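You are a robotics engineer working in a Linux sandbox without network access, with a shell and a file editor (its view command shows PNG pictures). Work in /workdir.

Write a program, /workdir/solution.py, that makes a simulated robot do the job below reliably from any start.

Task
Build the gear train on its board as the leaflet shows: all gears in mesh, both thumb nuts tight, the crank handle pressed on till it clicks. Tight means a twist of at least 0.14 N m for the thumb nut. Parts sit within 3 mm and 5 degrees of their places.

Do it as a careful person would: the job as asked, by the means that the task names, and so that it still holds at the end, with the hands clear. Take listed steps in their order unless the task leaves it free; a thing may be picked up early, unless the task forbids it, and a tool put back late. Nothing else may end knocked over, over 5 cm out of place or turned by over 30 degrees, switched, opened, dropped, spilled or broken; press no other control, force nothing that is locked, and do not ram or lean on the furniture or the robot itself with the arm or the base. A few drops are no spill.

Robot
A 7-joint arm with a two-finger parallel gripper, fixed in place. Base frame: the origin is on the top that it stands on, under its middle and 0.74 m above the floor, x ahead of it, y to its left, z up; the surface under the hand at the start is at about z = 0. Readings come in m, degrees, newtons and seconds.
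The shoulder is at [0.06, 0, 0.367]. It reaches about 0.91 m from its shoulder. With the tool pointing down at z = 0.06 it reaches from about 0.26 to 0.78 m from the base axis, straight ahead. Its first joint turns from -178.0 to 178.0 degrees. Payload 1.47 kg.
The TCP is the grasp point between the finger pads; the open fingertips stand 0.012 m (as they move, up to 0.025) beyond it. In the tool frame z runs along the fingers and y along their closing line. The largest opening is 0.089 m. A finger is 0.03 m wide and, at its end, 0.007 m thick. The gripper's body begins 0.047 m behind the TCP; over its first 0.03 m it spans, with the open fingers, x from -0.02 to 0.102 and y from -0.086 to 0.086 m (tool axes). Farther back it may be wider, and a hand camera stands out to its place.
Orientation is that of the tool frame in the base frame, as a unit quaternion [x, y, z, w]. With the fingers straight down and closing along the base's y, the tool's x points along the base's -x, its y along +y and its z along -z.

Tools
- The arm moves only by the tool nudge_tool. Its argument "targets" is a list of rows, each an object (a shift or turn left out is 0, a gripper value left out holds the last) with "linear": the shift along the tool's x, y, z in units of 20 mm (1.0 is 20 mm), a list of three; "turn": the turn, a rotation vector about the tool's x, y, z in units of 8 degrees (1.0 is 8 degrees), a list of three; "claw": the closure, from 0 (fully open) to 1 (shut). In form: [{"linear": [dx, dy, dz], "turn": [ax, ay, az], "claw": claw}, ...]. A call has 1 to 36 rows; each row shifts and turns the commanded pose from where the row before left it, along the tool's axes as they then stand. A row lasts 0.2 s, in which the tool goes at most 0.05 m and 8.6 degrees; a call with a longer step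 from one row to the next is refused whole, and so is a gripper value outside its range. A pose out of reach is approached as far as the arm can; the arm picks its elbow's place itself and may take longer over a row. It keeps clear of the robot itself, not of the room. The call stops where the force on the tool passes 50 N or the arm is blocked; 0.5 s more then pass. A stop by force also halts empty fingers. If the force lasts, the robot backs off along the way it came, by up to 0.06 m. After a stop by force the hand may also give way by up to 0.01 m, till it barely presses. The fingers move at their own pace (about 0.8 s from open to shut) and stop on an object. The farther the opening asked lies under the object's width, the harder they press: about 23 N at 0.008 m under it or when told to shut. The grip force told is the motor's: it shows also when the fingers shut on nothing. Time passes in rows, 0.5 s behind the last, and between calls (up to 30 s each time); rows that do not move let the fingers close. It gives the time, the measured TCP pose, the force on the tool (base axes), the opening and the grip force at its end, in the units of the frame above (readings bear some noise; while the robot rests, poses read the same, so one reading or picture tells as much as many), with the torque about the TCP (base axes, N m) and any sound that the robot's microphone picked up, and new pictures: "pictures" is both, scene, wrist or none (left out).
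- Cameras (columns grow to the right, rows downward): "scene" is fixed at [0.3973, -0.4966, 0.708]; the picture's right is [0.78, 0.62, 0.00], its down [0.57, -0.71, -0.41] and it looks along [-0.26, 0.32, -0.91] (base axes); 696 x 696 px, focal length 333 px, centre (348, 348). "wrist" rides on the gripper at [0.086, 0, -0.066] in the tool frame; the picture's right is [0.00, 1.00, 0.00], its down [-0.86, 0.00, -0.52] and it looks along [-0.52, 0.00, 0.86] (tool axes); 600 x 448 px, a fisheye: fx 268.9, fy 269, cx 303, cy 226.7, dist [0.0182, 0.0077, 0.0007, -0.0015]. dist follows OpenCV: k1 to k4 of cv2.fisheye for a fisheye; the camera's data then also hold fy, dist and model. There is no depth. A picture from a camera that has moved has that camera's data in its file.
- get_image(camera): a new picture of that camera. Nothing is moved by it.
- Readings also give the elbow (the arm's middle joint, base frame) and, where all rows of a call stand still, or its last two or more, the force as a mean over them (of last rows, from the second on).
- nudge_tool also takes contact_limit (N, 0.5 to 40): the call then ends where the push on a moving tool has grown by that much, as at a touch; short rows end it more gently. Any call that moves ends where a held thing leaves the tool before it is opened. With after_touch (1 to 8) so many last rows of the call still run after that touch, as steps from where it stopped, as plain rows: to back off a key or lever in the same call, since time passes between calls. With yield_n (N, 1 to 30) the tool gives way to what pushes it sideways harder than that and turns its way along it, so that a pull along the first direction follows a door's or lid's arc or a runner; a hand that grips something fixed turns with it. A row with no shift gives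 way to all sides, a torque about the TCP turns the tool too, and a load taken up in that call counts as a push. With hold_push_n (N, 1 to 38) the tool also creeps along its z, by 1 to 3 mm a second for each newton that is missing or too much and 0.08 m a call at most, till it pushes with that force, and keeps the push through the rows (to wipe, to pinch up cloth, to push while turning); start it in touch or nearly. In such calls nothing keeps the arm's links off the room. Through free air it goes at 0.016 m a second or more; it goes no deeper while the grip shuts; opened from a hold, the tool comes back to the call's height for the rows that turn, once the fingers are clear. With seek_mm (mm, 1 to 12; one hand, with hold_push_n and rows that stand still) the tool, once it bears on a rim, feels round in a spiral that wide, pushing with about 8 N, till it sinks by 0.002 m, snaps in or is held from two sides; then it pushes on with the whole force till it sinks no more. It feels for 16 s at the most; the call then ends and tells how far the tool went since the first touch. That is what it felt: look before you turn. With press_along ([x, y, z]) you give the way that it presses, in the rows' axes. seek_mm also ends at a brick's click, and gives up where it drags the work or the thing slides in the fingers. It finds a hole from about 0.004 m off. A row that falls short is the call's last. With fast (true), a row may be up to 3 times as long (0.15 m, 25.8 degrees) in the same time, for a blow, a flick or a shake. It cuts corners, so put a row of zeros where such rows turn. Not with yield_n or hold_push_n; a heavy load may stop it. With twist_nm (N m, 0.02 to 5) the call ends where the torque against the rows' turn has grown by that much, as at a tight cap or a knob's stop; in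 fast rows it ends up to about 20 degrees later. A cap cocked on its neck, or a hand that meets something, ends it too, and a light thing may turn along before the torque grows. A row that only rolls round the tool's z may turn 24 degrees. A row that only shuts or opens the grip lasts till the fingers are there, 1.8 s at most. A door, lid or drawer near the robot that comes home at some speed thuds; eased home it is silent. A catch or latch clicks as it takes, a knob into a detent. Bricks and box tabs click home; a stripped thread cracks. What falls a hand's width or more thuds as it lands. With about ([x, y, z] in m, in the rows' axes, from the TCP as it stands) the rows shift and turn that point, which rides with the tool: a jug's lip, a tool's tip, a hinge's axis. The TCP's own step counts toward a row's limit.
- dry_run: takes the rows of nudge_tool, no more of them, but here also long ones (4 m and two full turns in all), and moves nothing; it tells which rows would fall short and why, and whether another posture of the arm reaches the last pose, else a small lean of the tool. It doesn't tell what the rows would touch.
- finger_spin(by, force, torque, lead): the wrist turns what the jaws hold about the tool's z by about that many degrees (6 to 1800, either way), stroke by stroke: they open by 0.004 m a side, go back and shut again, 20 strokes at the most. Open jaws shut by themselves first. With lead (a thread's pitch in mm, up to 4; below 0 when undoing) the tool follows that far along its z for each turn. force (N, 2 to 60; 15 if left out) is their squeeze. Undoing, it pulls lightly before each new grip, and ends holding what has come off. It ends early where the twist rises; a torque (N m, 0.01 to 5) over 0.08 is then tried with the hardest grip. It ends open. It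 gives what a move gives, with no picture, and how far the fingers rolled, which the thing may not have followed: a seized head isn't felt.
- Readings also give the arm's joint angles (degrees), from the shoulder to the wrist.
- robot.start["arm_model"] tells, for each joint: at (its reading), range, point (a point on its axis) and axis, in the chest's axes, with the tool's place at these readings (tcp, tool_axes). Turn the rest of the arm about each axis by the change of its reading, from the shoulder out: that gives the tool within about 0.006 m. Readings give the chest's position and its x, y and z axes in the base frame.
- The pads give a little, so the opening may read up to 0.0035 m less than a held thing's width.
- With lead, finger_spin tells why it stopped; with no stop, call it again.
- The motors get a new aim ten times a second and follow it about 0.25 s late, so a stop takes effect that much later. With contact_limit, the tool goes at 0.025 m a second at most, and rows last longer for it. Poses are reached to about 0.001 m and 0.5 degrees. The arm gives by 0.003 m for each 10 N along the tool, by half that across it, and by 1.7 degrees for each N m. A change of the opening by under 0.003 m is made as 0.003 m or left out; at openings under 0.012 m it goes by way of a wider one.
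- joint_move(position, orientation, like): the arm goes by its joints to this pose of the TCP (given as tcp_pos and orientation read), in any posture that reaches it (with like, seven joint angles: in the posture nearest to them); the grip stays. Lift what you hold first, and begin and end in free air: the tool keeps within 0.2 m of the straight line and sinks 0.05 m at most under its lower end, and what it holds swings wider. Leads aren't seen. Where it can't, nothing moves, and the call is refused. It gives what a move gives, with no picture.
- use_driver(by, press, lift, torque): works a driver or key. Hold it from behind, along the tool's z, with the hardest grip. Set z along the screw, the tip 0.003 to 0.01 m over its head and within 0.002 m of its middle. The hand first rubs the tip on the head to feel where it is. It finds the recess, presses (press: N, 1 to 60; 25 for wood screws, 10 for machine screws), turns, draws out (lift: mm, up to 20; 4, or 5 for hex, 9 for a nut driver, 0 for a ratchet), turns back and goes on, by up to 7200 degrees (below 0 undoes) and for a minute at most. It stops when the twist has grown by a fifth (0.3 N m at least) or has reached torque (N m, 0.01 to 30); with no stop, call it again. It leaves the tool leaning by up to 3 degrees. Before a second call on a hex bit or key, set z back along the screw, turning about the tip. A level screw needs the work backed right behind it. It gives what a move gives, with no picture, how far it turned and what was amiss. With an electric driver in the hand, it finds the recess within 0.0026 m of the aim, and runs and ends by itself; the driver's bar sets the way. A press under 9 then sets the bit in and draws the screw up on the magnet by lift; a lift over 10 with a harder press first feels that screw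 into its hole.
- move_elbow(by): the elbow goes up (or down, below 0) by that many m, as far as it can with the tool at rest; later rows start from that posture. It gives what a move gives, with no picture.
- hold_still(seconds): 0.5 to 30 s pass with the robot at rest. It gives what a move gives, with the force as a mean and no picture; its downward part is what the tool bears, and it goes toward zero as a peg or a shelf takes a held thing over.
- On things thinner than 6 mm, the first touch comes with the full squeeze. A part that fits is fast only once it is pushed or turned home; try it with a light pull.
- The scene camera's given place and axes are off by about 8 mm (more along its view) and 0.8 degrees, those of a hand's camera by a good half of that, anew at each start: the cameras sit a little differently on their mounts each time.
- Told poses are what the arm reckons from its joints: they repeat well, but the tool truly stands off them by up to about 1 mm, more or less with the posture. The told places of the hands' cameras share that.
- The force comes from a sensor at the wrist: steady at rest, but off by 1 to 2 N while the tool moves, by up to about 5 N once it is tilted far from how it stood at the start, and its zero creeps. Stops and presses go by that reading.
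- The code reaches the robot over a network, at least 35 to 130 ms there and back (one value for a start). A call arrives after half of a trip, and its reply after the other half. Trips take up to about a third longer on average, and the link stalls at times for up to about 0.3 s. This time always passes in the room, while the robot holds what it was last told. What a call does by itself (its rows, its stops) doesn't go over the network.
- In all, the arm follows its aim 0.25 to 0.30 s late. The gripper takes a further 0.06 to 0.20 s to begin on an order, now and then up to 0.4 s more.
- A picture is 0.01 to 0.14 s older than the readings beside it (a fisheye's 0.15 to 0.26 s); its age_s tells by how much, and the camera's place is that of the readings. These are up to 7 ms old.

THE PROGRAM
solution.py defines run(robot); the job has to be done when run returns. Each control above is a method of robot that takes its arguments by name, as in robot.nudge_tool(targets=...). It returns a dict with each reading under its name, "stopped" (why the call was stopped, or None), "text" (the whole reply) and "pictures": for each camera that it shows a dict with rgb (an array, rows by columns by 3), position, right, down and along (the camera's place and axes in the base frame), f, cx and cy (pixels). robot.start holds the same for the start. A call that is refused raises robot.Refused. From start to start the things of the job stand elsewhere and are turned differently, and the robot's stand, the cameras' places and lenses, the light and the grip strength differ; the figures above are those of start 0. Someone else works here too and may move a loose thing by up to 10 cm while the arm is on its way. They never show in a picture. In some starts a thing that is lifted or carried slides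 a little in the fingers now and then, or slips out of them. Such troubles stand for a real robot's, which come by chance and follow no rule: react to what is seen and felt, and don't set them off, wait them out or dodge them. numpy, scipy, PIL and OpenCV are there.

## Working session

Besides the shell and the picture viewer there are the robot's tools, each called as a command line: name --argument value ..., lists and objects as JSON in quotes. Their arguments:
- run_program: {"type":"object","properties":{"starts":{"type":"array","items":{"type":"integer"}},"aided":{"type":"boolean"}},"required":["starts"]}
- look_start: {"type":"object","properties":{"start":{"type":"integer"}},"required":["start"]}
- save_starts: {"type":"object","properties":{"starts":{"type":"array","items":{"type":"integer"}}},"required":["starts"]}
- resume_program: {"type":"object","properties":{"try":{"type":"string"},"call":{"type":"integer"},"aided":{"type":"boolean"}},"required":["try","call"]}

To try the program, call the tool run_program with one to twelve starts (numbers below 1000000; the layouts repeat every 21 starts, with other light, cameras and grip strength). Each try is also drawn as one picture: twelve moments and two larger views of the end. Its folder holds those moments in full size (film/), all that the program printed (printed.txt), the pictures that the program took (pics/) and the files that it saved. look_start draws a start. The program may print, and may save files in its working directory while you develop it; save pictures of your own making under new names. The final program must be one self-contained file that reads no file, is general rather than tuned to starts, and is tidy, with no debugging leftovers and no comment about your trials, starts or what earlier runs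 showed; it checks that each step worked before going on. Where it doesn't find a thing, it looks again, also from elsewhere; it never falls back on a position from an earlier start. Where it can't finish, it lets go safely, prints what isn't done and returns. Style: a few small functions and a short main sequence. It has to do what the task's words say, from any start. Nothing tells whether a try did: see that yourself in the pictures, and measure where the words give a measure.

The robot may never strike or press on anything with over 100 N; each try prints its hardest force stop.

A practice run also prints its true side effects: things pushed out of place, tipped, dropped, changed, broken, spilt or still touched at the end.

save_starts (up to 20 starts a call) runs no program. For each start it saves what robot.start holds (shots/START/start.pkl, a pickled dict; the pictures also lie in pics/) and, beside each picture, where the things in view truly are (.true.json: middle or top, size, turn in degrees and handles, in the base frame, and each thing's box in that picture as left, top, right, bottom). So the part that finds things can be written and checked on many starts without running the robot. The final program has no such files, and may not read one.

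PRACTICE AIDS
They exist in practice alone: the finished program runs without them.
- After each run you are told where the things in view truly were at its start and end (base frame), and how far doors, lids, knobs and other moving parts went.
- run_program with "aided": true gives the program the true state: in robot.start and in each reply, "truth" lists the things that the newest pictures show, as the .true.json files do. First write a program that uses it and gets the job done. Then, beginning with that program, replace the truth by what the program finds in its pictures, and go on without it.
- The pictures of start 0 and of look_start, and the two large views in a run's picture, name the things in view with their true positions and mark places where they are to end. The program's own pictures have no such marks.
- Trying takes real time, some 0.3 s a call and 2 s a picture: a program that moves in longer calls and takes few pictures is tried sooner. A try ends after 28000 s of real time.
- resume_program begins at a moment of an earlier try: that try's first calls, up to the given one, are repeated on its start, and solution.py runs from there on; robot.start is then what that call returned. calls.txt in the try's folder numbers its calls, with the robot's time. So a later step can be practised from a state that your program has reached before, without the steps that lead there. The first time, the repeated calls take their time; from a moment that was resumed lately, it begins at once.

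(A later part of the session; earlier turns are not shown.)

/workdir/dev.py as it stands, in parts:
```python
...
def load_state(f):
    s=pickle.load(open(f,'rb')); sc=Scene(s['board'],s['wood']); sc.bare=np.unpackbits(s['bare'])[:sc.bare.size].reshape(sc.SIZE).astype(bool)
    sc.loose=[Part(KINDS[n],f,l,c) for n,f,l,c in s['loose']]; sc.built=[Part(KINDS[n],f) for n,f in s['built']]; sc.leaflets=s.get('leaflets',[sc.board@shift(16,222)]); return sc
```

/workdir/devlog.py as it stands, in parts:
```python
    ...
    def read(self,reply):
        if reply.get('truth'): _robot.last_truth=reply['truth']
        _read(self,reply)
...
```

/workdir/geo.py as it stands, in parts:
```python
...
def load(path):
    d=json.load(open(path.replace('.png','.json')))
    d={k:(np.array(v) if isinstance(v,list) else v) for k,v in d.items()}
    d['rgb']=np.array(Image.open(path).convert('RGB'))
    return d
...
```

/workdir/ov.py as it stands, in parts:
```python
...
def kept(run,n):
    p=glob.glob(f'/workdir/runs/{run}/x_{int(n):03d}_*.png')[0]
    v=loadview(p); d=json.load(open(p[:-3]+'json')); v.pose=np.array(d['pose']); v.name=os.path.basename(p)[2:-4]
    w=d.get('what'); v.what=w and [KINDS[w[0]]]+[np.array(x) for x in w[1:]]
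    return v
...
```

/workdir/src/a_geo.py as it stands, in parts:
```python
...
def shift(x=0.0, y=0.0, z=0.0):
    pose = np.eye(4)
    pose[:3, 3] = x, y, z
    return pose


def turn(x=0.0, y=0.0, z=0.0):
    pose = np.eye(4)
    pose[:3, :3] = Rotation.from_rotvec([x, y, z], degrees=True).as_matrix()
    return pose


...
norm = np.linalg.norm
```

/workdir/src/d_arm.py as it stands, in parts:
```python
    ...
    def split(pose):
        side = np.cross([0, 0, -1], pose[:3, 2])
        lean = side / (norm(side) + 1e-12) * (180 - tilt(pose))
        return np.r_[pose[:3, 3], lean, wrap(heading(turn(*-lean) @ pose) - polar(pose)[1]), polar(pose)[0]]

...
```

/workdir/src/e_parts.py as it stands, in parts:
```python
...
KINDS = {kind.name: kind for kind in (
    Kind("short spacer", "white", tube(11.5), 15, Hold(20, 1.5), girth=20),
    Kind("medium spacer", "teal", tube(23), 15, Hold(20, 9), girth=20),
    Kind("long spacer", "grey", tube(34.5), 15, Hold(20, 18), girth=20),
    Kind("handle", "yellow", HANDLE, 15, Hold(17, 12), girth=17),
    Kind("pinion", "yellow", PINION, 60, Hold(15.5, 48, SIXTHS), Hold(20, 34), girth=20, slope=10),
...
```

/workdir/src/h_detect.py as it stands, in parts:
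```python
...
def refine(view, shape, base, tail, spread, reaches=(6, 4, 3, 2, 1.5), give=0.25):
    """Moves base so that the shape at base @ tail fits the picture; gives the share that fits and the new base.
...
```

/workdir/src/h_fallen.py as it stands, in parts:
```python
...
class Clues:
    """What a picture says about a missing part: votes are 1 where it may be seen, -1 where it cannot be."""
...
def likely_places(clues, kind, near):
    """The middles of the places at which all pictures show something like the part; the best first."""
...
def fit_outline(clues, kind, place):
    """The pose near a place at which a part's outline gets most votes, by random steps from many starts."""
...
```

```bash
cd /workdir; cat src/h_fallen.py src/i_plan.py src/j_hand.py
```

```text
# ---------------------------------------------------------------- finding a part that has fallen

class Clues:
    """What a picture says about a missing part: votes are 1 where it may be seen, -1 where it cannot be."""

    def __init__(self, scene, view, kind):
        view.pose = inv(board_in(view, scene)) @ view.pose
        self.view, plan, family = view, Plan(scene, view), family_of(kind.colour)
        like, face = plan.family == family, plan.mask(FACE, scene.board)
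        hidden = ~plan.seen | plan.mask(PLATE, np.eye(4), 2) | plan.mask(LEAFLET, scene.leaflets[0])
        covered = plan.mask(FITTINGS, scene.board, 2)
        if family == family_of("grey") and (face & like & ~hidden).any():  # the board is a bluer grey than the parts
            blueness = cv2.GaussianBlur(plan.tints[..., 1] - plan.tints[..., 0], (0, 0), 1)
            covered |= plan.mask(BOARD, scene.board, 2) & ~face
            like &= ~covered & (~face | (blueness < np.median(blueness[face & like & ~hidden]) - 0.06))
        for part in scene.built + scene.loose:
            mask = plan.mask(part.kind.shape, part.pose, 2)
            hidden, covered = hidden | (mask & (family_of(part.kind.colour) == family)), covered | mask
        like = cv2.morphologyEx(np.uint8(like & ~hidden), cv2.MORPH_OPEN, np.ones((3, 3)))
        like = cv2.morphologyEx(cv2.morphologyEx(like, cv2.MORPH_CLOSE, np.ones((7, 7))), cv2.MORPH_OPEN, np.ones((6, 6)))
        self.plan, self.votes = plan, np.float32(np.where(like, 1, np.where(hidden, 0, np.where(covered, -0.2, -1))))

    def around(self, points, size):
        """The mean vote round where each point would be seen."""
        return self.plan.sample(cv2.blur(self.votes, (size, size)), points)

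    def of(self, shape, pose):
        """The sum of the votes for a shape at a pose, and their number."""
        votes = self.votes[self.plan.mask(shape, pose)]
        return votes.sum(), len(votes)


def likely_places(clues, kind, near):
    """The middles of the places at which all pictures show something like the part; the best first."""
    x, y, z = np.meshgrid(*[np.arange(-200, 201, 4.0)] * 2, np.arange(5, 115, 4.0))
    points = np.stack([x + near[0], y + near[1], z], -1).reshape(101, -1, 3)
    votes = np.mean([clue.around(points, int(kind.shape.width * 0.7)) for clue in clues], 0)
    while votes.max() > 0.25:
        close = norm(points - points[np.unravel_index(votes.argmax(), votes.shape)], axis=-1) < 1.5 * kind.shape.radius + 10
        yield points[close & (votes > 0.7 * votes.max())].mean(0)
        votes[close] = 0


def fit_outline(clues, kind, place):
    """The pose near a place at which a part's outline gets most votes, by random steps from many starts."""
    shape, dice = kind.shape, np.random.default_rng(0)

    def rated(centre):
        pose = centre @ shift(*-shape.middle)
        return (sum(clue.of(shape, pose)[0] for clue in clues) if tilt(pose) < 110 else -np.inf), centre

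    def improved(result, steps, size):
        for scale in np.geomspace(size, size / 3, steps):
            move = dice.normal(0, scale, 6) * np.repeat([1, 90 / shape.radius], 3) * np.repeat(dice.permutation([0, 1]), 3)
            result = best([result, rated(shift(*move[:3]) @ result[1] @ turn(*move[3:]))])
        return result

    results = [rated(shift(*place) @ turn(z=dice.uniform(0, 360)) @ turn(x=dice.uniform(0, 100)) @ turn(z=dice.uniform(0, 360)))
               for _ in range(200)]
    for count, steps, size in ((16, 40, 4), (4, 150, 2)):
        results = [improved(result, steps, size) for result in sorted(results, key=lambda result: -result[0])[:count]]
    pose = best(results)[1] @ shift(*-shape.middle)
    votes, count = np.sum([clue.of(shape, pose) for clue in clues], 0)
    return votes / max(count, 1), pose


def resting(scene, views, kind, pose):
    """The part at about a pose: flat on what is under it, if the edges in the pictures bear that out."""
    middle, results = apply(pose, kind.shape.middle), []
    floors = {0, BOARD_TOP, *scene.heights()[scene.cells(apply(pose, kind.shape.rims[:, :3]))]}
    for floor, (lying, rest) in itertools.product(floors, enumerate(kind.rests)):
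        for yaw in range(0, rest.period, 30 if rest.period > 60 else 60):
            part = Part(kind, turn(z=heading(pose) + yaw), lying, 0.6)
            part.frame = shift(*(middle - part.middle)[:2], floor) @ part.frame
            if abs(part.middle[2] - middle[2]) < 7:
                results.append((np.mean([measure(view, part, 2, 0) for view in views]), part))
    lying = len(kind.rests) > 1 and bool(tilt(pose) > 50)
    frames = [pose @ turn(z=spin) @ inv(kind.rests[lying].pose) for spin in range(0, 360 if lying else 1, 3)]
    print('    level', np.sort([r[0] for r in results])[::-1][:4])  # DEV
    return best(results + [(0.45, Part(kind, min(frames, key=tilt), lying, 0.6))])[1]


def search(arm, scene, kind, near):
    """Looks from three sides for a part that may have come to rest anyhow; gives None where it is not seen."""
    views = [view_of(arm, scene, [*near[:2], 30], 220, polar(shift(*near))[1] + side, 10) for side in (100, 0, -100)]
    for view in filter(None, views): keep(view, 'search')  # DEV
    dev_search(arm, scene, kind, near)  # DEV
    clues = [Clues(scene, view, kind) for view in views if view]
    places = itertools.islice(likely_places(clues, kind, near), 3) if len(clues) > 1 else []
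    share, pose = best([(0, None)] + [fit_outline(clues, kind, place) for place in places])
    print('  searched', kind.name, 'share %.2f' % share, *([] if pose is None else [apply(pose, kind.shape.middle), 'tilt %.0f' % tilt(pose), dev_truth(clues[0].view, kind, pose)]))  # DEV
    return resting(scene, [clue.view for clue in clues], kind, pose) if share > 0.4 else None
# ---------------------------------------------------------------- choosing grasps

PLAY = 11  # the fingers pass a part this much wider than they hold it
LEANS = sorted(range(-65, 50, 5), key=abs)
# The tool's pose at the pick and where it goes in from, the width held, and the part's pose in the tool's frame.
Grasp = collections.namedtuple("Grasp", "tool entry width inside")


def hold_pose(hold, yaw, lean):
    """The tool's pose in the frame that the part rests in."""
    aside = np.clip(lean / 2.5, -9, 9)
    edge = hold.floor + (17 - abs(aside)) * np.sin(np.radians(abs(lean)))
    return shift(hold.x, 0, edge) @ downward(yaw, lean) @ shift(-aside, 0, -fingertip(hold.width))


class Planner:
    """Rates poses of the hand by their room and by the arm's posture."""

    def __init__(self, scene):
        self.scene, self.grid, self.known = scene, scene.heights(), {}
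        self.robot = np.where(np.isin(self.grid, [top for _, _, top in PLATE.solids]), self.grid, -99)

    def short(self, tool, width, margin=2, tuck=0.0):
        """How much higher than the pose the hand has to stay."""
        return max(0.4 - self.scene.gap(self.grid, tool, hand_points(round(width + PLAY), margin), tuck), 0)

    def cost(self, tool, width, hover, drop=0.0):
        """The cost of coming down to a pose by hover, and letting go at most drop above it."""
        key = (*np.round(tool[:3, 3] / 2), *np.round(tool[:3, :2].ravel() * 30), width)
            short = self.short(tool, width) if tool[2, 2] < -0.4 else np.inf
            self.known[key] = np.inf if short > drop else (
                short + sum(cost for margin, cost in ((5, 20), (10, 6)) if self.short(tool, width, margin) > short + 2)
                + max(strain(self.scene, self.grid, shift(z=up) @ tool) for up in (short, hover)) / 2
                + 40 * (polar(tool)[0] < 330 and self.scene.gap(self.robot, tool, hand_points(round(width + PLAY), 17)) < 15)
                + abs(wrap(heading(tool) - polar(tool)[1])) / 15)

    def goal(self, goals, inside, width, hover, drop):
        """The cheapest of the goals for a held part, with its cost."""
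        return min(((self.cost(goal @ inv(inside), width, hover, drop), goal) for goal in goals), key=lambda c: c[0])

    def grasp(self, part, holds, goals, hover, drop, leans=LEANS):
        """The cheapest way to take a part to one of the goals, or None."""
        least, chosen = 200.0, None
        for lean, (rank, hold) in itertools.product(leans, enumerate(holds)):
            for yaw in hold.yaws if abs(lean) + 15 * rank < least else ():
                tool = entry = part.frame @ hold_pose(hold, yaw, lean)
                cost = abs(lean) + 15 * rank + self.cost(tool, hold.width, 40)
                if cost == np.inf and polar(tool)[0] < 300 and not self.short(tool, hold.width, 2, 62):
                    entry = tool @ shift(z=-35)
                    cost = abs(lean) + 15 * rank + 30 + self.cost(entry, hold.width, 40) + strain(self.scene, self.grid, tool)
                if cost < least:
                    cost += self.goal(goals, inv(tool) @ part.pose, hold.width, hover, drop)[0]
                    if cost < least:
                        least, chosen = cost, Grasp(tool, entry, hold.width, inv(tool) @ part.pose)
        print('    grasp cost', round(least), chosen and (round(180 - tilt(chosen.tool)), round(wrap(heading(chosen.tool) - polar(chosen.tool)[1])), chosen.width))  # DEV
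        return chosen


def free_spots(scene, kind, near):
    """Poses on bare table, within easy reach, at which a part could stand."""
    room = cv2.distanceTransform(np.uint8(cv2.morphologyEx(np.uint8(scene.bare), cv2.MORPH_CLOSE, np.ones((5, 5)))
                                          & (scene.heights() == 0)), cv2.DIST_L2, 3) * scene.CELL
    spots = np.array([(SHOULDER[0] + r * np.cos(a), r * np.sin(a), 0)
                      for r in range(300, 600, 20) for a in np.radians(np.arange(-90, 91, 3))])
    room = room[scene.cells(spots)] - kind.shape.radius
    cost = (norm(spots - near, axis=1) / 4 + abs(norm(spots[:, :2] - SHOULDER[:2], axis=1) - 470) / 2
            + 4 * (65 - room).clip(0) + 1e6 * (room < 15))
    while cost.min() < 1e6:
        spot = spots[cost.argmin()]
        cost[norm(spots - spot, axis=1) < 70] = 1e6
        yield [shift(*spot) @ turn(z=yaw) for yaw in range(0, 360, 15)]


# ---------------------------------------------------------------- handling parts

class Held:
    """A part between the fingers; inside is its pose in the tool's frame."""

    def __init__(self, kind, inside, width):
        self.kind, self.inside, self.width = kind, inside, width

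    def check(self, arm):
        if abs(arm.opening - self.width) > 4.5:
            raise Trouble(f"the {self.kind.name} is not in the fingers")

    def carry(self, arm, scene, goal, height, down_to=None):
        """Takes the part to that height over a goal."""
        tool = goal @ inv(self.inside)
        then = [] if down_to is None else between(shift(z=height) @ tool, shift(z=down_to) @ tool)
        travel(arm, scene, shift(z=height) @ tool, None, apply(self.inside, self.kind.shape.rims[::3, :3]), then)
        self.check(arm)

    def measure(self, view):
        """Finds how the part sits in the fingers now; it may have slid or swung between the pads."""
        pads = view.tool @ shift(np.clip(self.inside[0, 3], -6, 6), 0, fingertip(self.width) - 6)
        shape, tail = self.kind.shape, inv(pads) @ view.tool @ self.inside
        share, base = refine(view, shape, pads, tail, [0.7, 0.4, 0.4, 0.5, 0.5, 2], (5, 3, 2, 1.5))
        results = [(share - 0.2 * (norm((base - pads)[:3, 3]) > 1.2), base, refine.swell)]
        for swing in (0, -8, 8, -16, 16, -25, 25):
            share, base = refine(view, shape, pads @ turn(y=swing), tail, [1, 0.4, 3, 0.5, 4 if swing else 0.5, 2],
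                                 (10, 7, 5, 3, 2, 1.5), 0.04)
            results.append((share - (0.1 if swing else 0.06), base, refine.swell))
        share, base, swell = best(results)
        change = inv(self.inside) @ inv(view.tool) @ base @ tail  # DEV
        print('    in hand', np.array([r[0] for r in results]), (inv(view.tool) @ base @ tail - self.inside)[:3, 3], rotvec(inv(pads) @ base), 'swell %.2f' % swell, dev_truth(view, self.kind, base @ tail))  # DEV
        keep(view, 'held', (self.kind.name, view.tool @ self.inside, base @ tail))  # DEV
        if share > 0.2:
            self.inside = inv(view.tool) @ base @ tail


def pick(arm, scene, part, grasp):
    others = [other for other in scene.loose if norm(other.middle - part.middle) > 15]
    scene.loose, top = others + [part], np.vstack(part.kind.shape.corners(part.pose))[:, 2].max()
    above = shift(*part.frame[:3, 2] * max(top + 32 - grasp.entry[2, 3], 15)) @ grasp.entry
    way = between(above, grasp.entry, 2.5) + between(grasp.entry, grasp.tool, 2.5)
    travel(arm, scene, above, grasp.width + PLAY, then=way[::-6][::-1])
    arm.settle(above)
    slack = arm.goal @ inv(above)
    if not arm.follow([slack @ pose for pose in way], contact_limit=8) and norm((arm.pose - grasp.tool)[:3, 3]) > 2.5:
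        say(arm, '    pick stopped')  # DEV
        scene.barred.append(grasp.entry)
        arm.follow([grasp.entry, above] if arm.pose[2, 3] < grasp.entry[2, 3] else [above])
        raise Trouble(f"something is in the way of the {part.kind.name}")
    arm.grip(0)
    say(arm, '    gripped')  # DEV
    scene.loose = others
    if arm.opening < 3:
        arm.move(above)
        raise Trouble(f"the {part.kind.name} is no longer where it was")
    inside = inv(arm.pose) @ part.pose
    inside[1, 3] = grasp.inside[1, 3]
    arm.held = Held(part.kind, inside, grasp.width)
    arm.follow(between(arm.goal, grasp.entry, 6) + between(grasp.entry, shift(z=12) @ grasp.entry, 6))
    arm.held.check(arm)


def lower(arm, height, step=1.0):
    """Brings the held part's foot down to a height; gives what is left after a touch."""
    if (arm.pose @ arm.held.inside)[2, 3] > height:
        arm.rise(height - (arm.pose @ arm.held.inside)[2, 3], step, contact_limit=5 + step)
    left = (arm.pose @ arm.held.inside)[2, 3] - height
    say(arm, '    lowered to %.1f, left %.1f' % (height, left))  # DEV
    arm.held.check(arm)
    return left


def release(arm):
    arm.grip(arm.held.width + PLAY)
    arm.held = None
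    arm.rise(25, 8)


def set_down(arm, scene, frames, lying=False):
    """Puts the held part on the table at the handiest of the frames."""
    held, planner = arm.held, Planner(scene)
    rest = held.kind.rests[lying].pose
    cost, goal = planner.goal([frame @ rest for frame in frames], held.inside, held.width, 40, 20)
    if cost == np.inf:
        raise Trouble(f"the {held.kind.name} cannot be set down there")
    held.carry(arm, scene, goal, 25, 0)
    lower(arm, goal[2, 3] + planner.short(goal @ inv(held.inside), held.width) - 0.3, 1.5)
    release(arm)
    scene.loose.append(Part(held.kind, goal @ inv(rest), lying, 0.9))


def let_go(arm, scene):
    """Frees the hand after a mishap; what it still holds is stood on the table."""
    if arm.held and arm.opening > 3:
        arm.held.width = arm.opening + 1
        for goals in itertools.islice(free_spots(scene, arm.held.kind, arm.pose[:3, 3]), 6):
            with contextlib.suppress(Trouble):
                return set_down(arm, scene, goals)
        with contextlib.suppress(Trouble):
            lower(arm, 0)
        release(arm)
    elif arm.held:
        scene.fallen, arm.held = Part(arm.held.kind, arm.pose @ arm.held.inside), None


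def restand(arm, scene, part, inverted=False):
    """Stands a part upright on a free spot; if it is badly placed for that, it is laid there the right way first."""
    planner, holds = Planner(scene), part.rest.holds
    spots = list(itertools.islice(free_spots(scene, part.kind, part.middle), 3))
    drop = 3 if part.kind.shape.top > 20 else 18
    for frames in spots * (not inverted):
        grasp = planner.grasp(part, holds[:2] if part.lying else holds, frames, 40, drop)
        if grasp:
            pick(arm, scene, part, grasp)
            return set_down(arm, scene, frames)
    for frames in spots * (part.lying or inverted):
        rest = part.kind.rests[True]
        handy = [frame for frame in frames[::2] if inverted
                 or planner.grasp(Part(part.kind, frame, True), holds[:2], frames, 40, drop, (-60, 30))]
        grasp = handy and planner.grasp(part, holds, [frame @ rest.pose for frame in handy], 40, 8)
        if grasp:
            pick(arm, scene, part, grasp)
            return set_down(arm, scene, handy, True)
    raise Trouble(f"the {part.kind.name} cannot be grasped where it is")




def retrieve(arm, scene):
    """Finds the part that fell; if it has come to rest on or against something, it is stood on the table."""
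    fallen = scene.fallen
    scene.loose = [part for part in scene.loose if part is not fallen]
    part = scene.fallen = search(arm, scene, fallen.kind, fallen.middle)
    if part and part.frame[2, 3] < 0.1 and tilt(part.frame) < 0.1:
        scene.loose.append(part)
    elif part:
        print('    resting', part.lying, part.frame[:3, 3], 'tilt %.0f' % tilt(part.frame))  # DEV
        restand(arm, scene, part)
    scene.fallen = None
```

```bash
cd /workdir; cat src/k_build.py; cat e9.py; cat tsearch.py; cat f.sh; cat mkexp.py; cat dev.py
```

```text
# ---------------------------------------------------------------- building

# A part goes onto a shaft with its foot at a height, turned to about yaw, so that it suits its mate.
Step = collections.namedtuple("Step", "name shaft foot yaw mate", defaults=(0.0, None))
STEPS = (Step("short spacer", 2, 21), Step("medium spacer", 3, 21), Step("long spacer", 4, 21),
         Step("pinion", 0, 21), Step("blue gear", 1, 21, 42, "pinion"), Step("red gear", 2, 32.5, 37, "blue gear"),
         Step("green gear", 3, 44, 39, "red gear"), Step("output gear", 4, 55.5, 2, "green gear"),
         Step("medium spacer", 1, 43), Step("short spacer", 2, 54.5), Step("bridge bar", 2, 66),
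         Step("thumb nut", 1, 76.5), Step("thumb nut", 3, 76.5),
         Step("handle", None, 9.8), Step("crank with handle", 0, 68, 180, "pinion"),
         Step("pointer", 4, 67.5, 0, "output gear"))

LEAD, TORQUE = 1.25, 0.2  # the thumb nuts' pitch, and the twist in N m that they are tightened to


def seats(scene, step):
    """The poses that the part may end in, and how far above them it starts to go on."""
    if step.name == "handle":
        return [step.mate.frame @ shift(28, 0, step.foot) @ turn(z=yaw) for yaw in range(0, 360, 15)], 12
    yaw, top = step.yaw, SHAFT_TOPS[1 if step.name == "bridge bar" else step.shaft]
    if step.mate:
        turned = heading(inv(scene.board) @ step.mate.pose)
        if step.name.endswith("gear"):
            yaw += wrap(6 - 0.4 * turned - yaw, 12)
        else:
            yaw, top = yaw + wrap(turned - yaw, 60), 79.5
    return [scene.shaft(step.shaft, step.foot) @ turn(z=yaw + more)
            for more in range(0, 360, KINDS[step.name].rests[0].period)], top - step.foot


def inspect(arm, scene, part, turned=10):
    """Looks at a part on the board, from more sides unless it is seen in its place; gives the part as it was seen."""
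    seen = None
    for side in (90, -90, 0):
        view = view_of(arm, scene, part.middle, 170, heading(scene.board) + side, 5)
        if view:
            view.pose = inv(board_in(view, scene)) @ view.pose
            trials = [Part(part.kind, shift(z=lift) @ part.frame) for lift in (0, 5, 10, 16)]
            results = [(measure(view, trial, 0.1, 1.5, turned), trial) for trial in trials]
            share, found = best([(0, part)] + [result for result in results if result[1].frame[2, 3] > part.frame[2, 3] - 2.5])
            print('  inspected', part.kind.name, 'share %.2f' % share, (inv(part.frame) @ found.frame)[:3, 3], 'yaw %.1f' % heading(inv(scene.board) @ found.frame), dev_truth(view, part.kind, found.pose))  # DEV
            keep(view, 'seat', found)  # DEV
            seen = found if share > 0.45 else seen
            if seen and seen.frame[2, 3] < part.frame[2, 3] + 2.2:
                break
    return seen


def crank_in(view, crank):
    """The small move that takes the loose crank to where this picture shows it."""
    seen = Part(crank.kind, crank.frame)
    share = measure(view, seen, 1.5, 0.2)
    print('    crank', round(share, 2), (inv(crank.frame) @ seen.frame @ shift(28))[:3, 3] - [28, 0, 0], dev_truth(view, crank.kind, seen.pose)); keep(view, 'crank', seen)  # DEV
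    if share < 0.3:
        raise Trouble("the crank is no longer where it was")
    return seen.frame @ inv(crank.frame)


def align(arm, scene, step, goals, depth):
    """Brings the held part just over its shaft by the picture; gives its seat and how low the hand can take it."""
    held, planner, moved = arm.held, Planner(scene), np.inf
    if step.name == "handle":  # the camera has to see the crank
        goals = [goal for goal in goals if abs(wrap(heading(goal @ inv(held.inside)) - heading(step.mate.frame))) > 80]
    for _ in range(4):
        cost, goal = planner.goal(goals, held.inside, held.width, depth + 12, max(depth - 8, 0))
        tool = goal @ inv(held.inside)
        if cost == np.inf or arm.opening > held.width + 1.0 or (step.name == "thumb nut" and tilt(tool) < 176):
            break
        short = planner.short(tool, held.width)
        if moved < 3:
            arm.settle(shift(z=depth + 2) @ offset @ tool)
            return goal, short
        held.carry(arm, scene, goal, depth + 12, short)
        view, before = arm.look(), held.inside
        held.check(arm)
        held.measure(view)
        offset = crank_in(view, step.mate) if step.name == "handle" else board_in(view, scene)
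        moved = max(norm(rotvec(inv(before) @ held.inside)) / 2, norm((before - held.inside)[:3, 3]))
    raise Trouble(f"the {step.name} has slid in the fingers")


def feel(arm, push):
    """Feels round for the hole and pushes the held part down as far as it goes."""
    down = (inv(arm.pose)[:3, :3] @ [0, 0, -1]).tolist()
    arm.follow([arm.goal] * 3, hold_push_n=push, seek_mm=3, press_along=down)
    say(arm, '    felt')  # DEV
    arm.goal = arm.pose


def enter(arm, scene, step):
    """Starts the held part onto its shaft; gives its seat and how low the hand can take it."""
    goals, depth = seats(scene, step)
    way = 2.5 if step.name == "thumb nut" else min(depth - 3, 8)
    for attempt in range(3):
        goal, short = align(arm, scene, step, goals, depth)
        height = goal[2, 3] + depth - way
        left = lower(arm, height)
        if left > 1.5 and attempt:
            feel(arm, 4)
            left = (arm.pose @ arm.held.inside)[2, 3] - height
        if left < 1.5:
            return goal, goal[2, 3] + short
        arm.rise(8, 3)
    raise Trouble(f"the {step.name} does not go onto its shaft")


def twist(arm, angle):
    """Turns the held part about its shaft."""
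    axis = shift(*(arm.pose @ arm.held.inside)[:3, 3])
    arm.move(axis @ turn(z=angle) @ inv(axis) @ arm.goal)


def slide_down(arm, step, height):
    """Takes the held part down its shaft, turning it to and fro where it catches; tells whether it got there."""
    lower(arm, height + (12 if step.name.endswith(("gear", "bar")) else 4), 2.5)
    for angle in (3, -6, 9, -12, 6):
        if lower(arm, height) < 1.5:
            return True
        if step.name in ("handle", "bridge bar"):
            break
        twist(arm, angle)
    return False


def wind(arm, angle, step):
    """Turns the tool clockwise; tells whether the twist rose to the tightening torque."""
    arm.follow(between(arm.goal, arm.goal @ turn(z=angle), angle=step), twist_nm=TORQUE)
    return "torque" in str(arm.reply["stopped"])


def tighten(arm, seat):
    """Sets the held nut on its thread and turns it down, a third of a turn at a time; tells whether it got tight."""
    held = arm.held
    lower(arm, (arm.pose @ held.inside)[2, 3] - 4, 0.7)
    axis, azimuth = (arm.pose @ held.inside)[:2, 3], polar(arm.pose)[1]
    heights = (arm.pose[2, 3] - 0.7 - LEAD / 3 * np.arange(24)).clip(seat[2, 3] + 2.5 + fingertip(held.width))
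    for stroke, height in enumerate(heights):
        arm.grip(held.width + PLAY)
        arm.move(shift(*axis, height) @ downward(azimuth + 60 + wrap(heading(arm.pose) - azimuth, 60)))
        arm.grip(0)
        held.check(arm)
        if wind(arm, 120, 8 if stroke < 15 else 2) and wind(arm, 10, 0.5):
            say(arm, '    tight after %d' % stroke)  # DEV
            return True
    return False


def straight_grasp(scene, step, part):
    """A grasp with which the part can go straight to its place, or None."""
    goals, depth = seats(scene, step)
    leans = [0] if step.name == "thumb nut" else [lean for lean in LEANS if abs(lean) <= 35]
    return Planner(scene).grasp(part, part.rest.holds[:1], goals, depth + 12, max(depth - 9, 0), leans)


def fetch(arm, scene, step):
    """Picks up the step's part so that it can be put on; one that lies badly is stood up elsewhere first."""
    for _ in range(5):
        part = locate(arm, scene, KINDS[step.name])
        inverted = step.name == "handle" and orient(arm, scene, part)
        grasp = not (part.lying or inverted) and straight_grasp(scene, step, part)
        if grasp:
            return pick(arm, scene, part, grasp)
        restand(arm, scene, part, inverted)
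    raise Trouble(f"the {step.name} cannot be held the right way")


def install(arm, scene, step):
    """Puts a part on the board and checks it; one that sits too high is taken up and put on again."""
    mate = next((part for part in scene.built if part.kind.name == step.mate), None)
    step = step._replace(mate=mate)
    if mate and not step.name.endswith("gear"):
        mate.frame = mate.frame @ turn(z=heading(inv(mate.frame) @ (inspect(arm, scene, mate, 60) or mate).frame))
    fetch(arm, scene, step)
    for _ in range(3):
        seat, height = enter(arm, scene, step)
        felt = tighten(arm, seat) if step.name == "thumb nut" else slide_down(arm, step, height)
        if step.name == "crank with handle" and felt:
            angle = np.clip(wrap(step.yaw - heading(inv(scene.board) @ seat)), -8, 8)
            twist(arm, angle)
            seat = seat @ turn(z=angle)
        release(arm)
        part = Part(KINDS[step.name], seat)
        scene.built.append(part)
        found = inspect(arm, scene, part, 60 if step.name == "thumb nut" else 10) or (felt and part)
        if found and found.frame[2, 3] < seat[2, 3] + 2.2:
            part.frame = seat @ turn(z=heading(inv(seat) @ found.frame))
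            return
        scene.built.remove(part)
        grasp = found and straight_grasp(scene, step, found)
        if not grasp:
            break
        pick(arm, scene, found, grasp)
    raise Trouble(f"the {step.name} is not in its place")


def pressing_pose(arm, scene, name):
    """Finds the crank and the pose of the shut fingers just over its pin; it is moved where there is no room for that."""
    for _ in range(3):
        crank = locate(arm, scene, KINDS[name])
        top = crank.frame @ shift(28, 0, WINDER.top + 6 + fingertip(0))
        cost, tool = Planner(scene).goal([top @ downward(yaw) for yaw in range(105, 256, 15)], np.eye(4), 17, 30, 0)
        print('    pressing cost', cost)  # DEV
        if cost < 25:
            return crank, tool
        restand(arm, scene, crank)
    raise Trouble("there is no room round the crank")


def snap_on(arm, scene, step):
    """Sets the handle on the crank's pin, with the table to back the crank, and presses it till it clicks."""
    if not scene.handle_on:
        crank = pressing_pose(arm, scene, "crank")[0]
        step = step._replace(mate=crank)
        fetch(arm, scene, step)
        arm.clicked = False
        slide_down(arm, step, enter(arm, scene, step)[1] + 2)
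        release(arm)
        scene.loose = [part for part in scene.loose if part.kind is not crank.kind]
        scene.loose.append(Part(KINDS["crank with handle"], crank.frame, score=0.6))
        scene.handle_on = True
    try:
        tool = pressing_pose(arm, scene, "crank with handle")[1]
    except Trouble:
        scene.handle_on = arm.clicked
        raise
    travel(arm, scene, shift(z=8) @ tool, 0, then=between(tool, shift(z=-10) @ tool))
    for force in (24, 32, 40):
        if not arm.clicked:
            arm.settle(tool)
            arm.rise(-22, 0.7, contact_limit=force)
            say(arm, '    pressed %d' % force)  # DEV
            arm.move(tool, 2)
    if not arm.clicked:
        raise Trouble("the handle does not click")


def persist(arm, scene, step):
    """Tries a step till it is done; tells whether it is."""
    for attempt in range(8):
        scene.barred = scene.barred if attempt % 4 else []
        print('STEP', step.name, step.shaft, attempt, 't', arm.reply['time_s']); dev_state(arm, scene)  # DEV
        try:
            if scene.fallen:
                retrieve(arm, scene)
            (snap_on if step.name == "handle" else install)(arm, scene, step)
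            return True
        except (Trouble, arm.robot.Refused) as trouble:
            print(f"Setback: {trouble}")
            say(arm, '   ')  # DEV
            let_go(arm, scene)
    return False


def run(robot):
    dev_start(robot)  # DEV
    arm, todo = Arm(robot), list(STEPS)
    with contextlib.suppress(Trouble, robot.Refused):
        scene = look_over(arm)
        while todo and persist(arm, scene, todo[0]):
            todo.pop(0)
        travel(arm, scene, scene.home(), 89)
    print("Not done: " + ", ".join(step.name for step in todo) if todo else "The gear train is built.")
    dev_end(arm, scene)  # DEV
# deliberate drops near the board at each step (practice only)
_carry=Held.carry; _drop=[False]; _rng=np.random.default_rng()
def carry(self,arm,scene,goal,height,down_to=None):
    if _drop[0] and (goal[2,3]>15):
        _drop[0]=False
        tool=shift(z=height)@goal@inv(self.inside)
        poses=route(arm,scene,tool,arm.opening,apply(self.inside,self.kind.shape.rims[::3,:3]))
        if poses is not None and arm.can(poses):
            d=_rng.uniform(20,110); k=next(i for i,p in enumerate(poses) if norm(p[:2,3]-tool[:2,3])<d); k=max(k,2)
            if k>30: arm.follow(poses[:k-20]); poses=poses[k-20:]; k=20
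            t=rows(arm.goal,[p for a,b in zip([arm.goal,*poses[:k+1]],poses[:k+1]) for p in between(a,b,49,8.5)])
            t[-2]['claw']=float(1-(arm.opening+14)/89)
            arm.read(arm.robot.nudge_tool(targets=t)); arm.goal=arm.pose; arm.rise(15); arm.grip(0)
            say(arm,'DROPPED'); self.check(arm)
    _carry(self,arm,scene,goal,height,down_to)
Held.carry=carry
def tighten(arm,seat):
    held=arm.held; lower(arm,(arm.pose@held.inside)[2,3]-4,0.7); raise Trouble('skip nut')
def persist(arm, scene, step):
    _drop[0]=True
    for attempt in range(5):
        scene.barred = scene.barred if attempt % 4 else []
        print('STEP', step.name, step.shaft, attempt, 't', arm.reply['time_s']); dev_state(arm, scene)
        try:
            if scene.fallen:
                retrieve(arm, scene)
            if step.name=='thumb nut' and attempt: return True
            (snap_on if step.name == "handle" else install)(arm, scene, step)
            return True
        except (Trouble, arm.robot.Refused) as trouble:
            print(f"Setback: {trouble}")
            say(arm, '   ')
            let_go(arm, scene)
    scene.fallen=None
    return False
"""tsearch.py PATTERN... : offline test of the search on saved pictures (env V=1 draws)"""
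__name__='x'
exec(open('/workdir/ov.py').read())
import io, contextlib
def keep(*a): pass
def dev_search(*a): pass
def dev_truth(*a): return ''
ims=[]
for f in sorted(sum([glob.glob(f'runs/{p}') for p in [a if a.endswith('pkl') else a+'*/search_*.pkl' for a in sys.argv[1:]]],[])):
    run=f.split('/')[1]; s=pickle.load(open(f,'rb')); sc=load_state(f); sc.handle_on=s['handle_on']; kind=KINDS[s['kind']]
    views=[kept(run,n) for n in range(s['n']-2,s['n']+1)]; views=[v for v in views if 'search' in v.name]
    it=iter(views+[None]*3); view_of=lambda *a: next(it)
    t0=time.time(); o=io.StringIO()
    with contextlib.redirect_stdout(o): part=search(None,sc,kind,s['near'])
    share=[l for l in o.getvalue().split('\n') if 'searched' in l][0].split('share')[1][:5]
    name={'crank with handle':'hand crank',**{v:k for k,v in NAMES.items()}}.get(kind.name,kind.name); name='double gear' if kind.shape is DOUBLE else name
    T=[t for t in s['truth'] or [] if t['name']==name and all(norm(np.multiply(t['centre'],1000)-p.middle)>8 for p in sc.built+sc.loose)]
    t=min(T,key=lambda t:norm(np.multiply(t['centre'],1000)[:2]-s['near'][:2]),default=None)
    print(run[:3],run[9:],s['n'],kind.name,'share',share,'| true',t and (apply(inv(sc.board),np.multiply(t['centre'],1000)).round(),t['tilt']),'|',
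      part and ('err',t and (part.middle-np.multiply(t['centre'],1000)).round(1),'tilt %.0f'%tilt(part.pose),'floor %.1f'%part.frame[2,3]),[l.strip() for l in o.getvalue().split('\n') if 'level' in l],'%.0fs'%(time.time()-t0),flush=True)
    if os.environ.get('V'):
        c=np.multiply(t['centre'],1000) if t else s['near']
        for v in views:
            ims.append(overlay(v,[(kind.shape,part.pose)] if part else [],v.project(c),75,2,f'{run} {v.name}'))
        for v in views:
            cl=Clues(sc,v,kind); r=c-cl.plan.eye; q=((cl.plan.eye[:2]-r[:2]*cl.plan.eye[2]/r[2]-cl.plan.low)/cl.plan.CELL).astype(int)
            ims.append(Image.fromarray(np.uint8((cl.votes+1)*127)).crop((q[0]-75,q[1]-75,q[0]+75,q[1]+75)).resize((300,300)).convert('RGB'))
if ims: tile(ims,'v/a.png',6)
#!/bin/bash
# f.sh run from to : compact log without the routine lines
W=${W:-210} ./lg.sh "$@" | grep -v 'grasp cost 200\|^ elbow\| board ' | sed -E 's/stopped in row ([0-9]+): the force on the tool.*/TOUCH\1/; s/ (score|share) / /g; s/ TRUE-fit/ T/'
# mkexp.py state.pkl body.py : solution.py = src + devlog + embedded state + body (defines exp(arm,scene))
import sys,pickle,base64,zlib,glob
s=open(sys.argv[1],'rb').read()
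src=''.join(open(f).read() for f in sorted(glob.glob('/workdir/src/*.py')))+open('/workdir/devlog.py').read()
src+='''
import pickle,base64,zlib
_S=pickle.loads(zlib.decompress(base64.b64decode(%r)))
def T(arm,*names):
    arm.look()
    th=_robot.last_truth; th=th['things'] if isinstance(th,dict) else th
    print('   TRUTH',[(t['name'],t['centre'],t['yaw'],t['tilt'],t['foot_top_z']) for t in th if any(n in t['name'] for n in names)])
def run(robot):
    dev_start(robot)
    import sys; sys.stdout=_out
    s=_S; arm=Arm(robot); arm.mount=s['mount']
    sc=Scene(s['board'],s['wood']); sc.bare=np.unpackbits(s['bare'])[:sc.bare.size].reshape(sc.SIZE).astype(bool)
    sc.loose=[Part(KINDS[n],f,l,c) for n,f,l,c in s['loose']]; sc.built=[Part(KINDS[n],f) for n,f in s['built']]; sc.leaflets=s['leaflets']
    sys.stdout=open('log.txt','w',buffering=1)
    try: exp(arm,sc)
    finally: sys.stdout=_out
'''%base64.b64encode(zlib.compress(s))
open('/workdir/solution.py','w').write(src+open(sys.argv[2]).read())
"""development helpers: loads the src files into this namespace"""
import glob, json, pickle, time, sys, os
for _f in sorted(glob.glob('/workdir/src/*.py')):
    exec(compile(open(_f).read(), _f, 'exec'))
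from PIL import Image, ImageDraw
np.set_printoptions(precision=2, suppress=True, linewidth=170)
def loadpic(path):
    d=json.load(open(path.replace('.png','.json')))
    d['rgb']=np.array(Image.open(path).convert('RGB'))
    return d
def loadview(path,mount=np.zeros(6)):
    d=loadpic(path)
    if 'tcp' in d:
        tool=shift(*np.multiply(d['tcp'],1000)); tool[:3,:3]=Rotation.from_quat(d['quat']).as_matrix(); g=d.get('grip',0.0888)*1000
    else: tool,g=None,0
    v=View(d,mount,tool,g); v.truth=d.get('truth'); return v
def overlay(view,items,centre=None,half=80,scale=4,label=''):
    """items: (shape,pose)"""
    if centre is None: centre=view.project(apply(items[0][1],items[0][0].middle))
    x0,y0=int(centre[0]-half),int(centre[1]-half)
    im=Image.fromarray(np.asarray(view.lens['rgb'])).crop((x0,y0,x0+2*half,y0+2*half)).resize((2*half*scale,2*half*scale),Image.BICUBIC)
    d=ImageDraw.Draw(im)
    for s,p in items:
        pts,_=s.edges(apply(inv(p),view.pose[:3,3])); w=apply(p,pts); w=w[view.shows(w)]
        for u,v in (view.project(w)-[x0,y0]+0.5)*scale: d.rectangle([u-.5,v-.5,u+.5,v+.5],fill='magenta')
    d.text((3,3),label,fill='white')
    return im
def tile(ims,out,cols=4):
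    w=max(i.width for i in ims);h=max(i.height for i in ims); im=Image.new('RGB',(w*cols,h*((len(ims)+cols-1)//cols)))
    for i,p in enumerate(ims): im.paste(p,(i%cols*w,i//cols*h))
    im.save(out)
exec(open('/workdir/devtruth.py').read())
RUNS=['009_start2','009_start14','012_start12','013_start18','013_start1','013_start6','013_start7','013_start15','013_start20']
def runviews(r,pat='x_[cs]*.png'):
    out=[]
    for p in sorted(glob.glob(f'/workdir/runs/{r}/{pat}')):
        v=loadview(p); d=json.load(open(p.replace('.png','.json')))
        if 'pose' in d: v.pose=np.array(d['pose'])
        v.name=os.path.basename(p)[2:-4]; out.append(v)
    return out
def starttruth(s):
    s=int(str(s).split('start')[-1])%21
    return true_parts(json.load(open(f'/workdir/shots/{s}/pics/000_scene.true.json'))['things'])
def load_state(f):
    s=pickle.load(open(f,'rb')); sc=Scene(s['board'],s['wood']); sc.bare=np.unpackbits(s['bare'])[:sc.bare.size].reshape(sc.SIZE).astype(bool)
    sc.loose=[Part(KINDS[n],f,l,c) for n,f,l,c in s['loose']]; sc.built=[Part(KINDS[n],f) for n,f in s['built']]; sc.leaflets=s.get('leaflets',[sc.board@shift(16,222)]); return sc
```

```bash
cd /workdir; ls runs | tail -8; grep -n "barred" -B6 -A2 runs/026_start26/log.txt | cut -c1-330 | head -60; cat lg.sh
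```

```text
023_start9
024_start9
025_start25
025_start26
025_start32
026_start25
026_start26
026_start32
52-    board 0.85 [-0.07  0.83 -0.08]
53-    board 0.9 [0.42 0.13 0.39]
54-  searched medium spacer share 0.97 [ 289.46 -443.06   29.39] tilt 2 TRUE-fit [-2.6 -0.8 -0.4] tilt 0/2
55-    level [0.93 0.46 0.44 0.42]
56-    resting 0 [ 287.96 -444.01   18.  ] tilt 0
57-    grasp cost 1 (0, -3, 20)
58:Setback: the way is barred
59-    t 263.0 p [ 273.4 -416.3  101.1] e [0. 0. 0.] [ 0. -0.  0.] F [0.0, -0.5, 5.5] T [0.03, 0.07, 0.03] w 32.0 0.1 q [-40, 26, -22, 126, 24, 33, 39] | stops so far: 1, the hardest at 58 N / stopped in row 9: the force on the tool passed its limit at 58 N (the readings are from after the stop); the commanded pose is now the me
60-STEP medium spacer 3 2 t 263.0
--
100-    board 0.89 [0.3  0.46 0.34]
101-  searched long spacer share 0.81 [ 366.51 -373.81   17.09] tilt 3 TRUE-fit [-2.7 -0.7  0.3] tilt 180/3
102-    level [0.88 0.51 0.47 0.47]
103-  located long spacer 0 score 0.66 share 0.80 [ 365.93 -375.48   17.13] 0.0
104-      -> x_046_near
105-    grasp cost 3 (0, -39, 20)
106:Setback: the way is barred
107-    t 407.4 p [ 350.8 -358.1   83.9] e [-0.  0.  0.] [ 0. -0. -0.] F [-0.2, 0.2, 1.6] T [0.07, -0.01, 0.02] w 30.8 0.0 q [-49, 24, -1, 133, 2, 19, 5] | stops so far: 2, the hardest at 58 N / stopped in row 5: the force on the tool passed its limit at 50 N (the readings are from after the stop); the commanded pose is now the 
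108-STEP long spacer 4 2 t 407.4
#!/bin/bash
# lg.sh run [from-pattern] [to-pattern]: compact log
sed -E 's/ e \[[^]]*\] \[[^]]*\]//; s/ T \[[^]]*\]//; s/\| mean force: \[[^]]*\]( \/)?//; s/ +/ /g; s/\[ /[/g; s/ \]/]/g' runs/$1/log.txt | awk '/^ -> /{printf " %s",$2; next}{printf "\n%s",$0}' | sed -n "/${2:-.}/,/${3:-\$^}/p" | cut -c1-${W:-190}
```

```bash
cd /workdir; cat ed.py; cat ov.py | head -40; time python tsearch.py 025 026 2>&1 | cut -c1-250
```

```text
def sub(path, *pairs):
    path='/workdir/src/'+path; s=open(path).read()
    for a,b in zip(pairs[::2],pairs[1::2]):
        assert s.count(a)==1,(path,s.count(a),a[:70])
        s=s.replace(a,b)
    open(path,'w').write(s)
def span(path, start, end, new):
    path='/workdir/src/'+path; s=open(path).read()
    a=s.index(start); b=s.index(end,a+1) if end else len(s)
    open(path,'w').write(s[:a]+new+s[b:])
# ov.py run n1 n2 ... : overlays of kept pictures
exec(open('/workdir/dev.py').read())
def kept(run,n):
    p=glob.glob(f'/workdir/runs/{run}/x_{int(n):03d}_*.png')[0]
    v=loadview(p); d=json.load(open(p[:-3]+'json')); v.pose=np.array(d['pose']); v.name=os.path.basename(p)[2:-4]
    w=d.get('what'); v.what=w and [KINDS[w[0]]]+[np.array(x) for x in w[1:]]
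    return v
if __name__=='__main__':
    ims=[]
    for n in sys.argv[2:]:
        v=kept(sys.argv[1],n)
        if not v.what: ims.append(Image.fromarray(v.lens['rgb']).resize((400,300))); continue
        sh=v.what[0].shape; c=v.project(apply(v.what[1],sh.middle))
        half=int(max(40,1.25*np.abs(v.project(apply(v.what[1],sh.rims[:,:3]))-c).max())); sc=max(1,round(180/half))
        ims.append(overlay(v,[],c,half,sc,v.name).resize((360,360)))
        for p in v.what[1:]: ims.append(overlay(v,[(sh,p)],c,half,sc,v.name).resize((360,360)))
    tile(ims,'/workdir/v/a.png',int(os.environ.get('C',3)))
025 25 29 short spacer share  0.86 | true (array([126., -28.,  24.]), 0) | ('err', array([ 0. ,  0.2, -0.4]), 'tilt 0', 'floor 18.0') ['level [0.85 0.45 0.42 0.42]'] 3s
025 26 27 short spacer share  0.91 | true (array([69., 23., 24.]), 0) | ('err', array([ 1. , -0.4, -0.4]), 'tilt 0', 'floor 18.0') ['level [0.87 0.46 0.45 0.44]'] 4s
025 32 26 short spacer share  0.88 | true (array([  46., -106.,    6.]), 0) | ('err', array([ 0.7,  0.1, -0.4]), 'tilt 0', 'floor 0.0') ['level [0.82 0.48 0.47 0.43]'] 3s
026 25 27 short spacer share  0.61 | true (array([107.,  28.,  24.]), 0) | ('err', array([ 0.2,  0.8, -0.4]), 'tilt 0', 'floor 18.0') ['level [0.81 0.42 0.42 0.42]'] 3s
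026 25 34 medium spacer share  0.76 | true (array([105., 111.,  10.]), 90) | ('err', array([-0.4, -0.6, -0. ]), 'tilt 90', 'floor 0.0') ['level [0.86 0.86 0.84 0.84]'] 2s
026 25 42 long spacer share  0.92 | true (array([  41., -125.,   10.]), 90) | ('err', array([ 0.9,  0.6, -0. ]), 'tilt 90', 'floor 0.0') ['level [0.86 0.86 0.85 0.83]'] 3s
026 25 50 pinion share  0.75 | true (array([-135.,  112.,   29.]), 0) | ('err', array([ 0.6, -0.4, -0. ]), 'tilt 0', 'floor 0.0') ['level [0.66 0.26 0.25 0.24]'] 5s
026 25 57 blue gear share  0.88 | true (array([-121.,   87.,   22.]), 17) | ('err', array([ 1.7,  1.2, -2.4]), 'tilt 22', 'floor 9.4') ['level []'] 2s
026 25 64 red gear share  0.77 | true (array([ -76., -108.,   11.]), 0) | ('err', array([0.7, 0.7, 0. ]), 'tilt 0', 'floor 0.0') ['level [0.74]'] 4s
026 25 71 green gear share  0.81 | true (array([ 33., -45.,  34.]), 162) | ('err', array([2. , 0.7, 7.8]), 'tilt 13', 'floor 31.1') ['level []'] 2s
026 25 74 green gear share  0.73 | true (array([ 35., -45.,  33.]), 163) | ('err', array([1.7, 2.3, 8. ]), 'tilt 11', 'floor 30.2') ['level []'] 2s
026 25 77 green gear share  0.74 | true (array([ 36., -46.,  33.]), 164) | ('err', array([1.7, 2.1, 7.8]), 'tilt 11', 'floor 29.9') ['level []'] 2s
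026 25 80 green gear share  0.84 | true (array([ 37., -46.,  33.]), 164) | ('err', array([2.5, 0.8, 8.7]), 'tilt 10', 'floor 30.9') ['level []'] 2s
026 26 27 short spacer share  0.00 | true (array([ 332., -117.,   10.]), 90) | None [] 0s
026 26 34 medium spacer share  0.97 | true (array([144.,  25.,  30.]), 0) | ('err', array([ 1. , -0. , -0.6]), 'tilt 0', 'floor 18.0') ['level [0.93 0.46 0.44 0.42]'] 3s
026 26 37 medium spacer share  0.86 | true (array([144.,  25.,  30.]), 0) | ('err', array([ 1. , -0.3, -0.6]), 'tilt 0', 'floor 18.0') ['level [0.95 0.52 0.52 0.51]'] 3s
026 26 45 long spacer share  0.81 | true (array([ 75., 102.,  17.]), 180) | ('err', array([ 1. , -0.6,  0.1]), 'tilt 0', 'floor 0.0') ['level [0.88 0.51 0.47 0.47]'] 4s
026 26 55 pinion share  0.70 | true (array([-48.,  31.,  47.]), 0) | ('err', array([ 2.2, -0.9, -0. ]), 'tilt 0', 'floor 18.0') ['level [0.69]'] 4s
026 26 62 blue gear share  0.82 | true (array([-361.,  132.,   11.]), 0) | ('err', array([ 1.8, -0. , -0. ]), 'tilt 0', 'floor 0.0') ['level [0.8]'] 4s
026 26 70 red gear share  0.70 | true (array([-116.,  115.,   11.]), 180) | ('err', array([ 4.5,  0.4, 10. ]), 'tilt 0', 'floor 10.0') ['level [0.57 0.57 0.56]'] 6s
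026 26 73 red gear share  0.67 | true (array([-115.,  115.,   11.]), 180) | ('err', array([ 3.1,  0.2, 10. ]), 'tilt 0', 'floor 10.0') ['level [0.56 0.55]'] 4s
026 26 76 red gear share  0.61 | true (array([-110.,  114.,   11.]), 180) | ('err', array([3.4, 0.3, 9. ]), 'tilt 0', 'floor 9.0') ['level [0.56 0.56]'] 5s
026 26 79 red gear share  0.61 | true (array([-110.,  115.,   11.]), 180) | ('err', array([3.1, 0.5, 9. ]), 'tilt 0', 'floor 9.0') ['level [0.55 0.55]'] 5s
026 32 26 short spacer share  0.24 | true (array([  31., -492., -730.]), 90) | None [] 2s
026 32 33 medium spacer share  0.53 | true (array([ 72., 207.,  10.]), 90) | ('err', array([-0.9,  0.1, -0. ]), 'tilt 90', 'floor 0.0') ['level [0.72 0.69 0.66 0.65]'] 2s
026 32 46 long spacer share  0.00 | true (array([155.,  22.,  35.]), 0) | None [] 0s
026 32 64 long spacer share  0.00 | true (array([155.,  22.,  35.]), 0) | None [] 0s
026 32 85 long spacer share  0.25 | true (array([155.,  22.,  35.]), 0) | None [] 3s
026 32 139 long spacer share  1.00 | true (array([155.,  22.,  35.]), 0) | ('err', array([ -88., -745.,  -14.]), 'tilt 71', 'floor 11.6') ['level [0.45 0.42 0.38 0.34]'] 4s
real	1m24.480s
user	1m23.931s
sys	0m0.801s
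```

```bash
cd /workdir; cat > tflip.py <<'EOF'
__name__='x'
exec(open('/workdir/ov.py').read())
import io, contextlib
def keep(*a): pass
def dev_search(*a): pass
def dev_truth(*a): return ''
for f in sorted(glob.glob('runs/02[3-6]*/search_*.pkl')):
    run=f.split('/')[1]; s=pickle.load(open(f,'rb')); kind=KINDS[s['kind']]
    if 'gear' not in kind.name: continue
    sc=load_state(f)
    views=[kept(run,n) for n in range(s['n']-2,s['n']+1)]; views=[v for v in views if 'search' in v.name]
    with contextlib.redirect_stdout(io.StringIO()):
        clues=[Clues(sc,v,kind) for v in views]
    place=next(likely_places(clues,kind,s['near']))
    share,pose=fit_outline(clues,kind,place)
    T=[t for t in s['truth'] if t['name']=='double gear']; t=min(T,key=lambda t:norm(np.multiply(t['centre'],1000)-place))
    cr=[max(refine(v,kind.shape.crown,pose@turn(z=y),np.eye(4),[2,2,1,0,0,4],(5,3,2,1.5))[0] for y in range(0,30,8)) for v in views]
    flip=pose@shift(z=5)@turn(x=180)@shift(z=-5)
    both=[[max(refine(v,kind.shape,p@turn(z=y),np.eye(4),[2,2,2,3,3,3],(6,4,3,2,1.5))[0] for y in range(0,60,4)) for v in views] for p in (pose,flip)]
    print(run,s['n'],'true tilt',t['tilt'],'sil %.2f'%share,'crown',np.array(cr),'up',np.array(both[0]),'flip',np.array(both[1]),flush=True)
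EOF
time python tflip.py
```

```text
026_start25 57 true tilt 17 sil 0.88 crown [0.52 0.54 0.53] up [0.67 0.8  0.69] flip [0.68 0.79 0.7 ]
026_start25 64 true tilt 0 sil 0.77 crown [0.37 0.63 0.53] up [0.73 0.7  0.8 ] flip [0.72 0.69 0.75]
026_start25 71 true tilt 162 sil 0.81 crown [0.03 0.07 0.03] up [0.34 0.36 0.58] flip [0.51 0.48 0.82]
026_start25 74 true tilt 163 sil 0.73 crown [0.   0.13 0.05] up [0.33 0.35 0.57] flip [0.5  0.46 0.82]
026_start25 77 true tilt 164 sil 0.74 crown [0.   0.12 0.04] up [0.32 0.34 0.56] flip [0.47 0.42 0.81]
026_start25 80 true tilt 164 sil 0.84 crown [0.02 0.   0.03] up [0.37 0.37 0.57] flip [0.52 0.46 0.81]
026_start26 62 true tilt 0 sil 0.82 crown [0.29 0.38 0.59] up [0.43 0.74 0.82] flip [0.46 0.79 0.78]
026_start26 70 true tilt 180 sil 0.70 crown [0.05 0.04 0.22] up [0.59 0.57 0.55] flip [0.87 0.76 0.75]
026_start26 73 true tilt 180 sil 0.67 crown [0.04 0.03 0.02] up [0.54 0.58 0.57] flip [0.77 0.78 0.75]
026_start26 76 true tilt 180 sil 0.61 crown [0.04 0.04 0.  ] up [0.55 0.59 0.57] flip [0.75 0.81 0.76]
026_start26 79 true tilt 180 sil 0.61 crown [0.04 0.   0.03] up [0.57 0.57 0.55] flip [0.77 0.78 0.73]
real	1m4.024s
user	1m4.097s
sys	0m0.192s
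```

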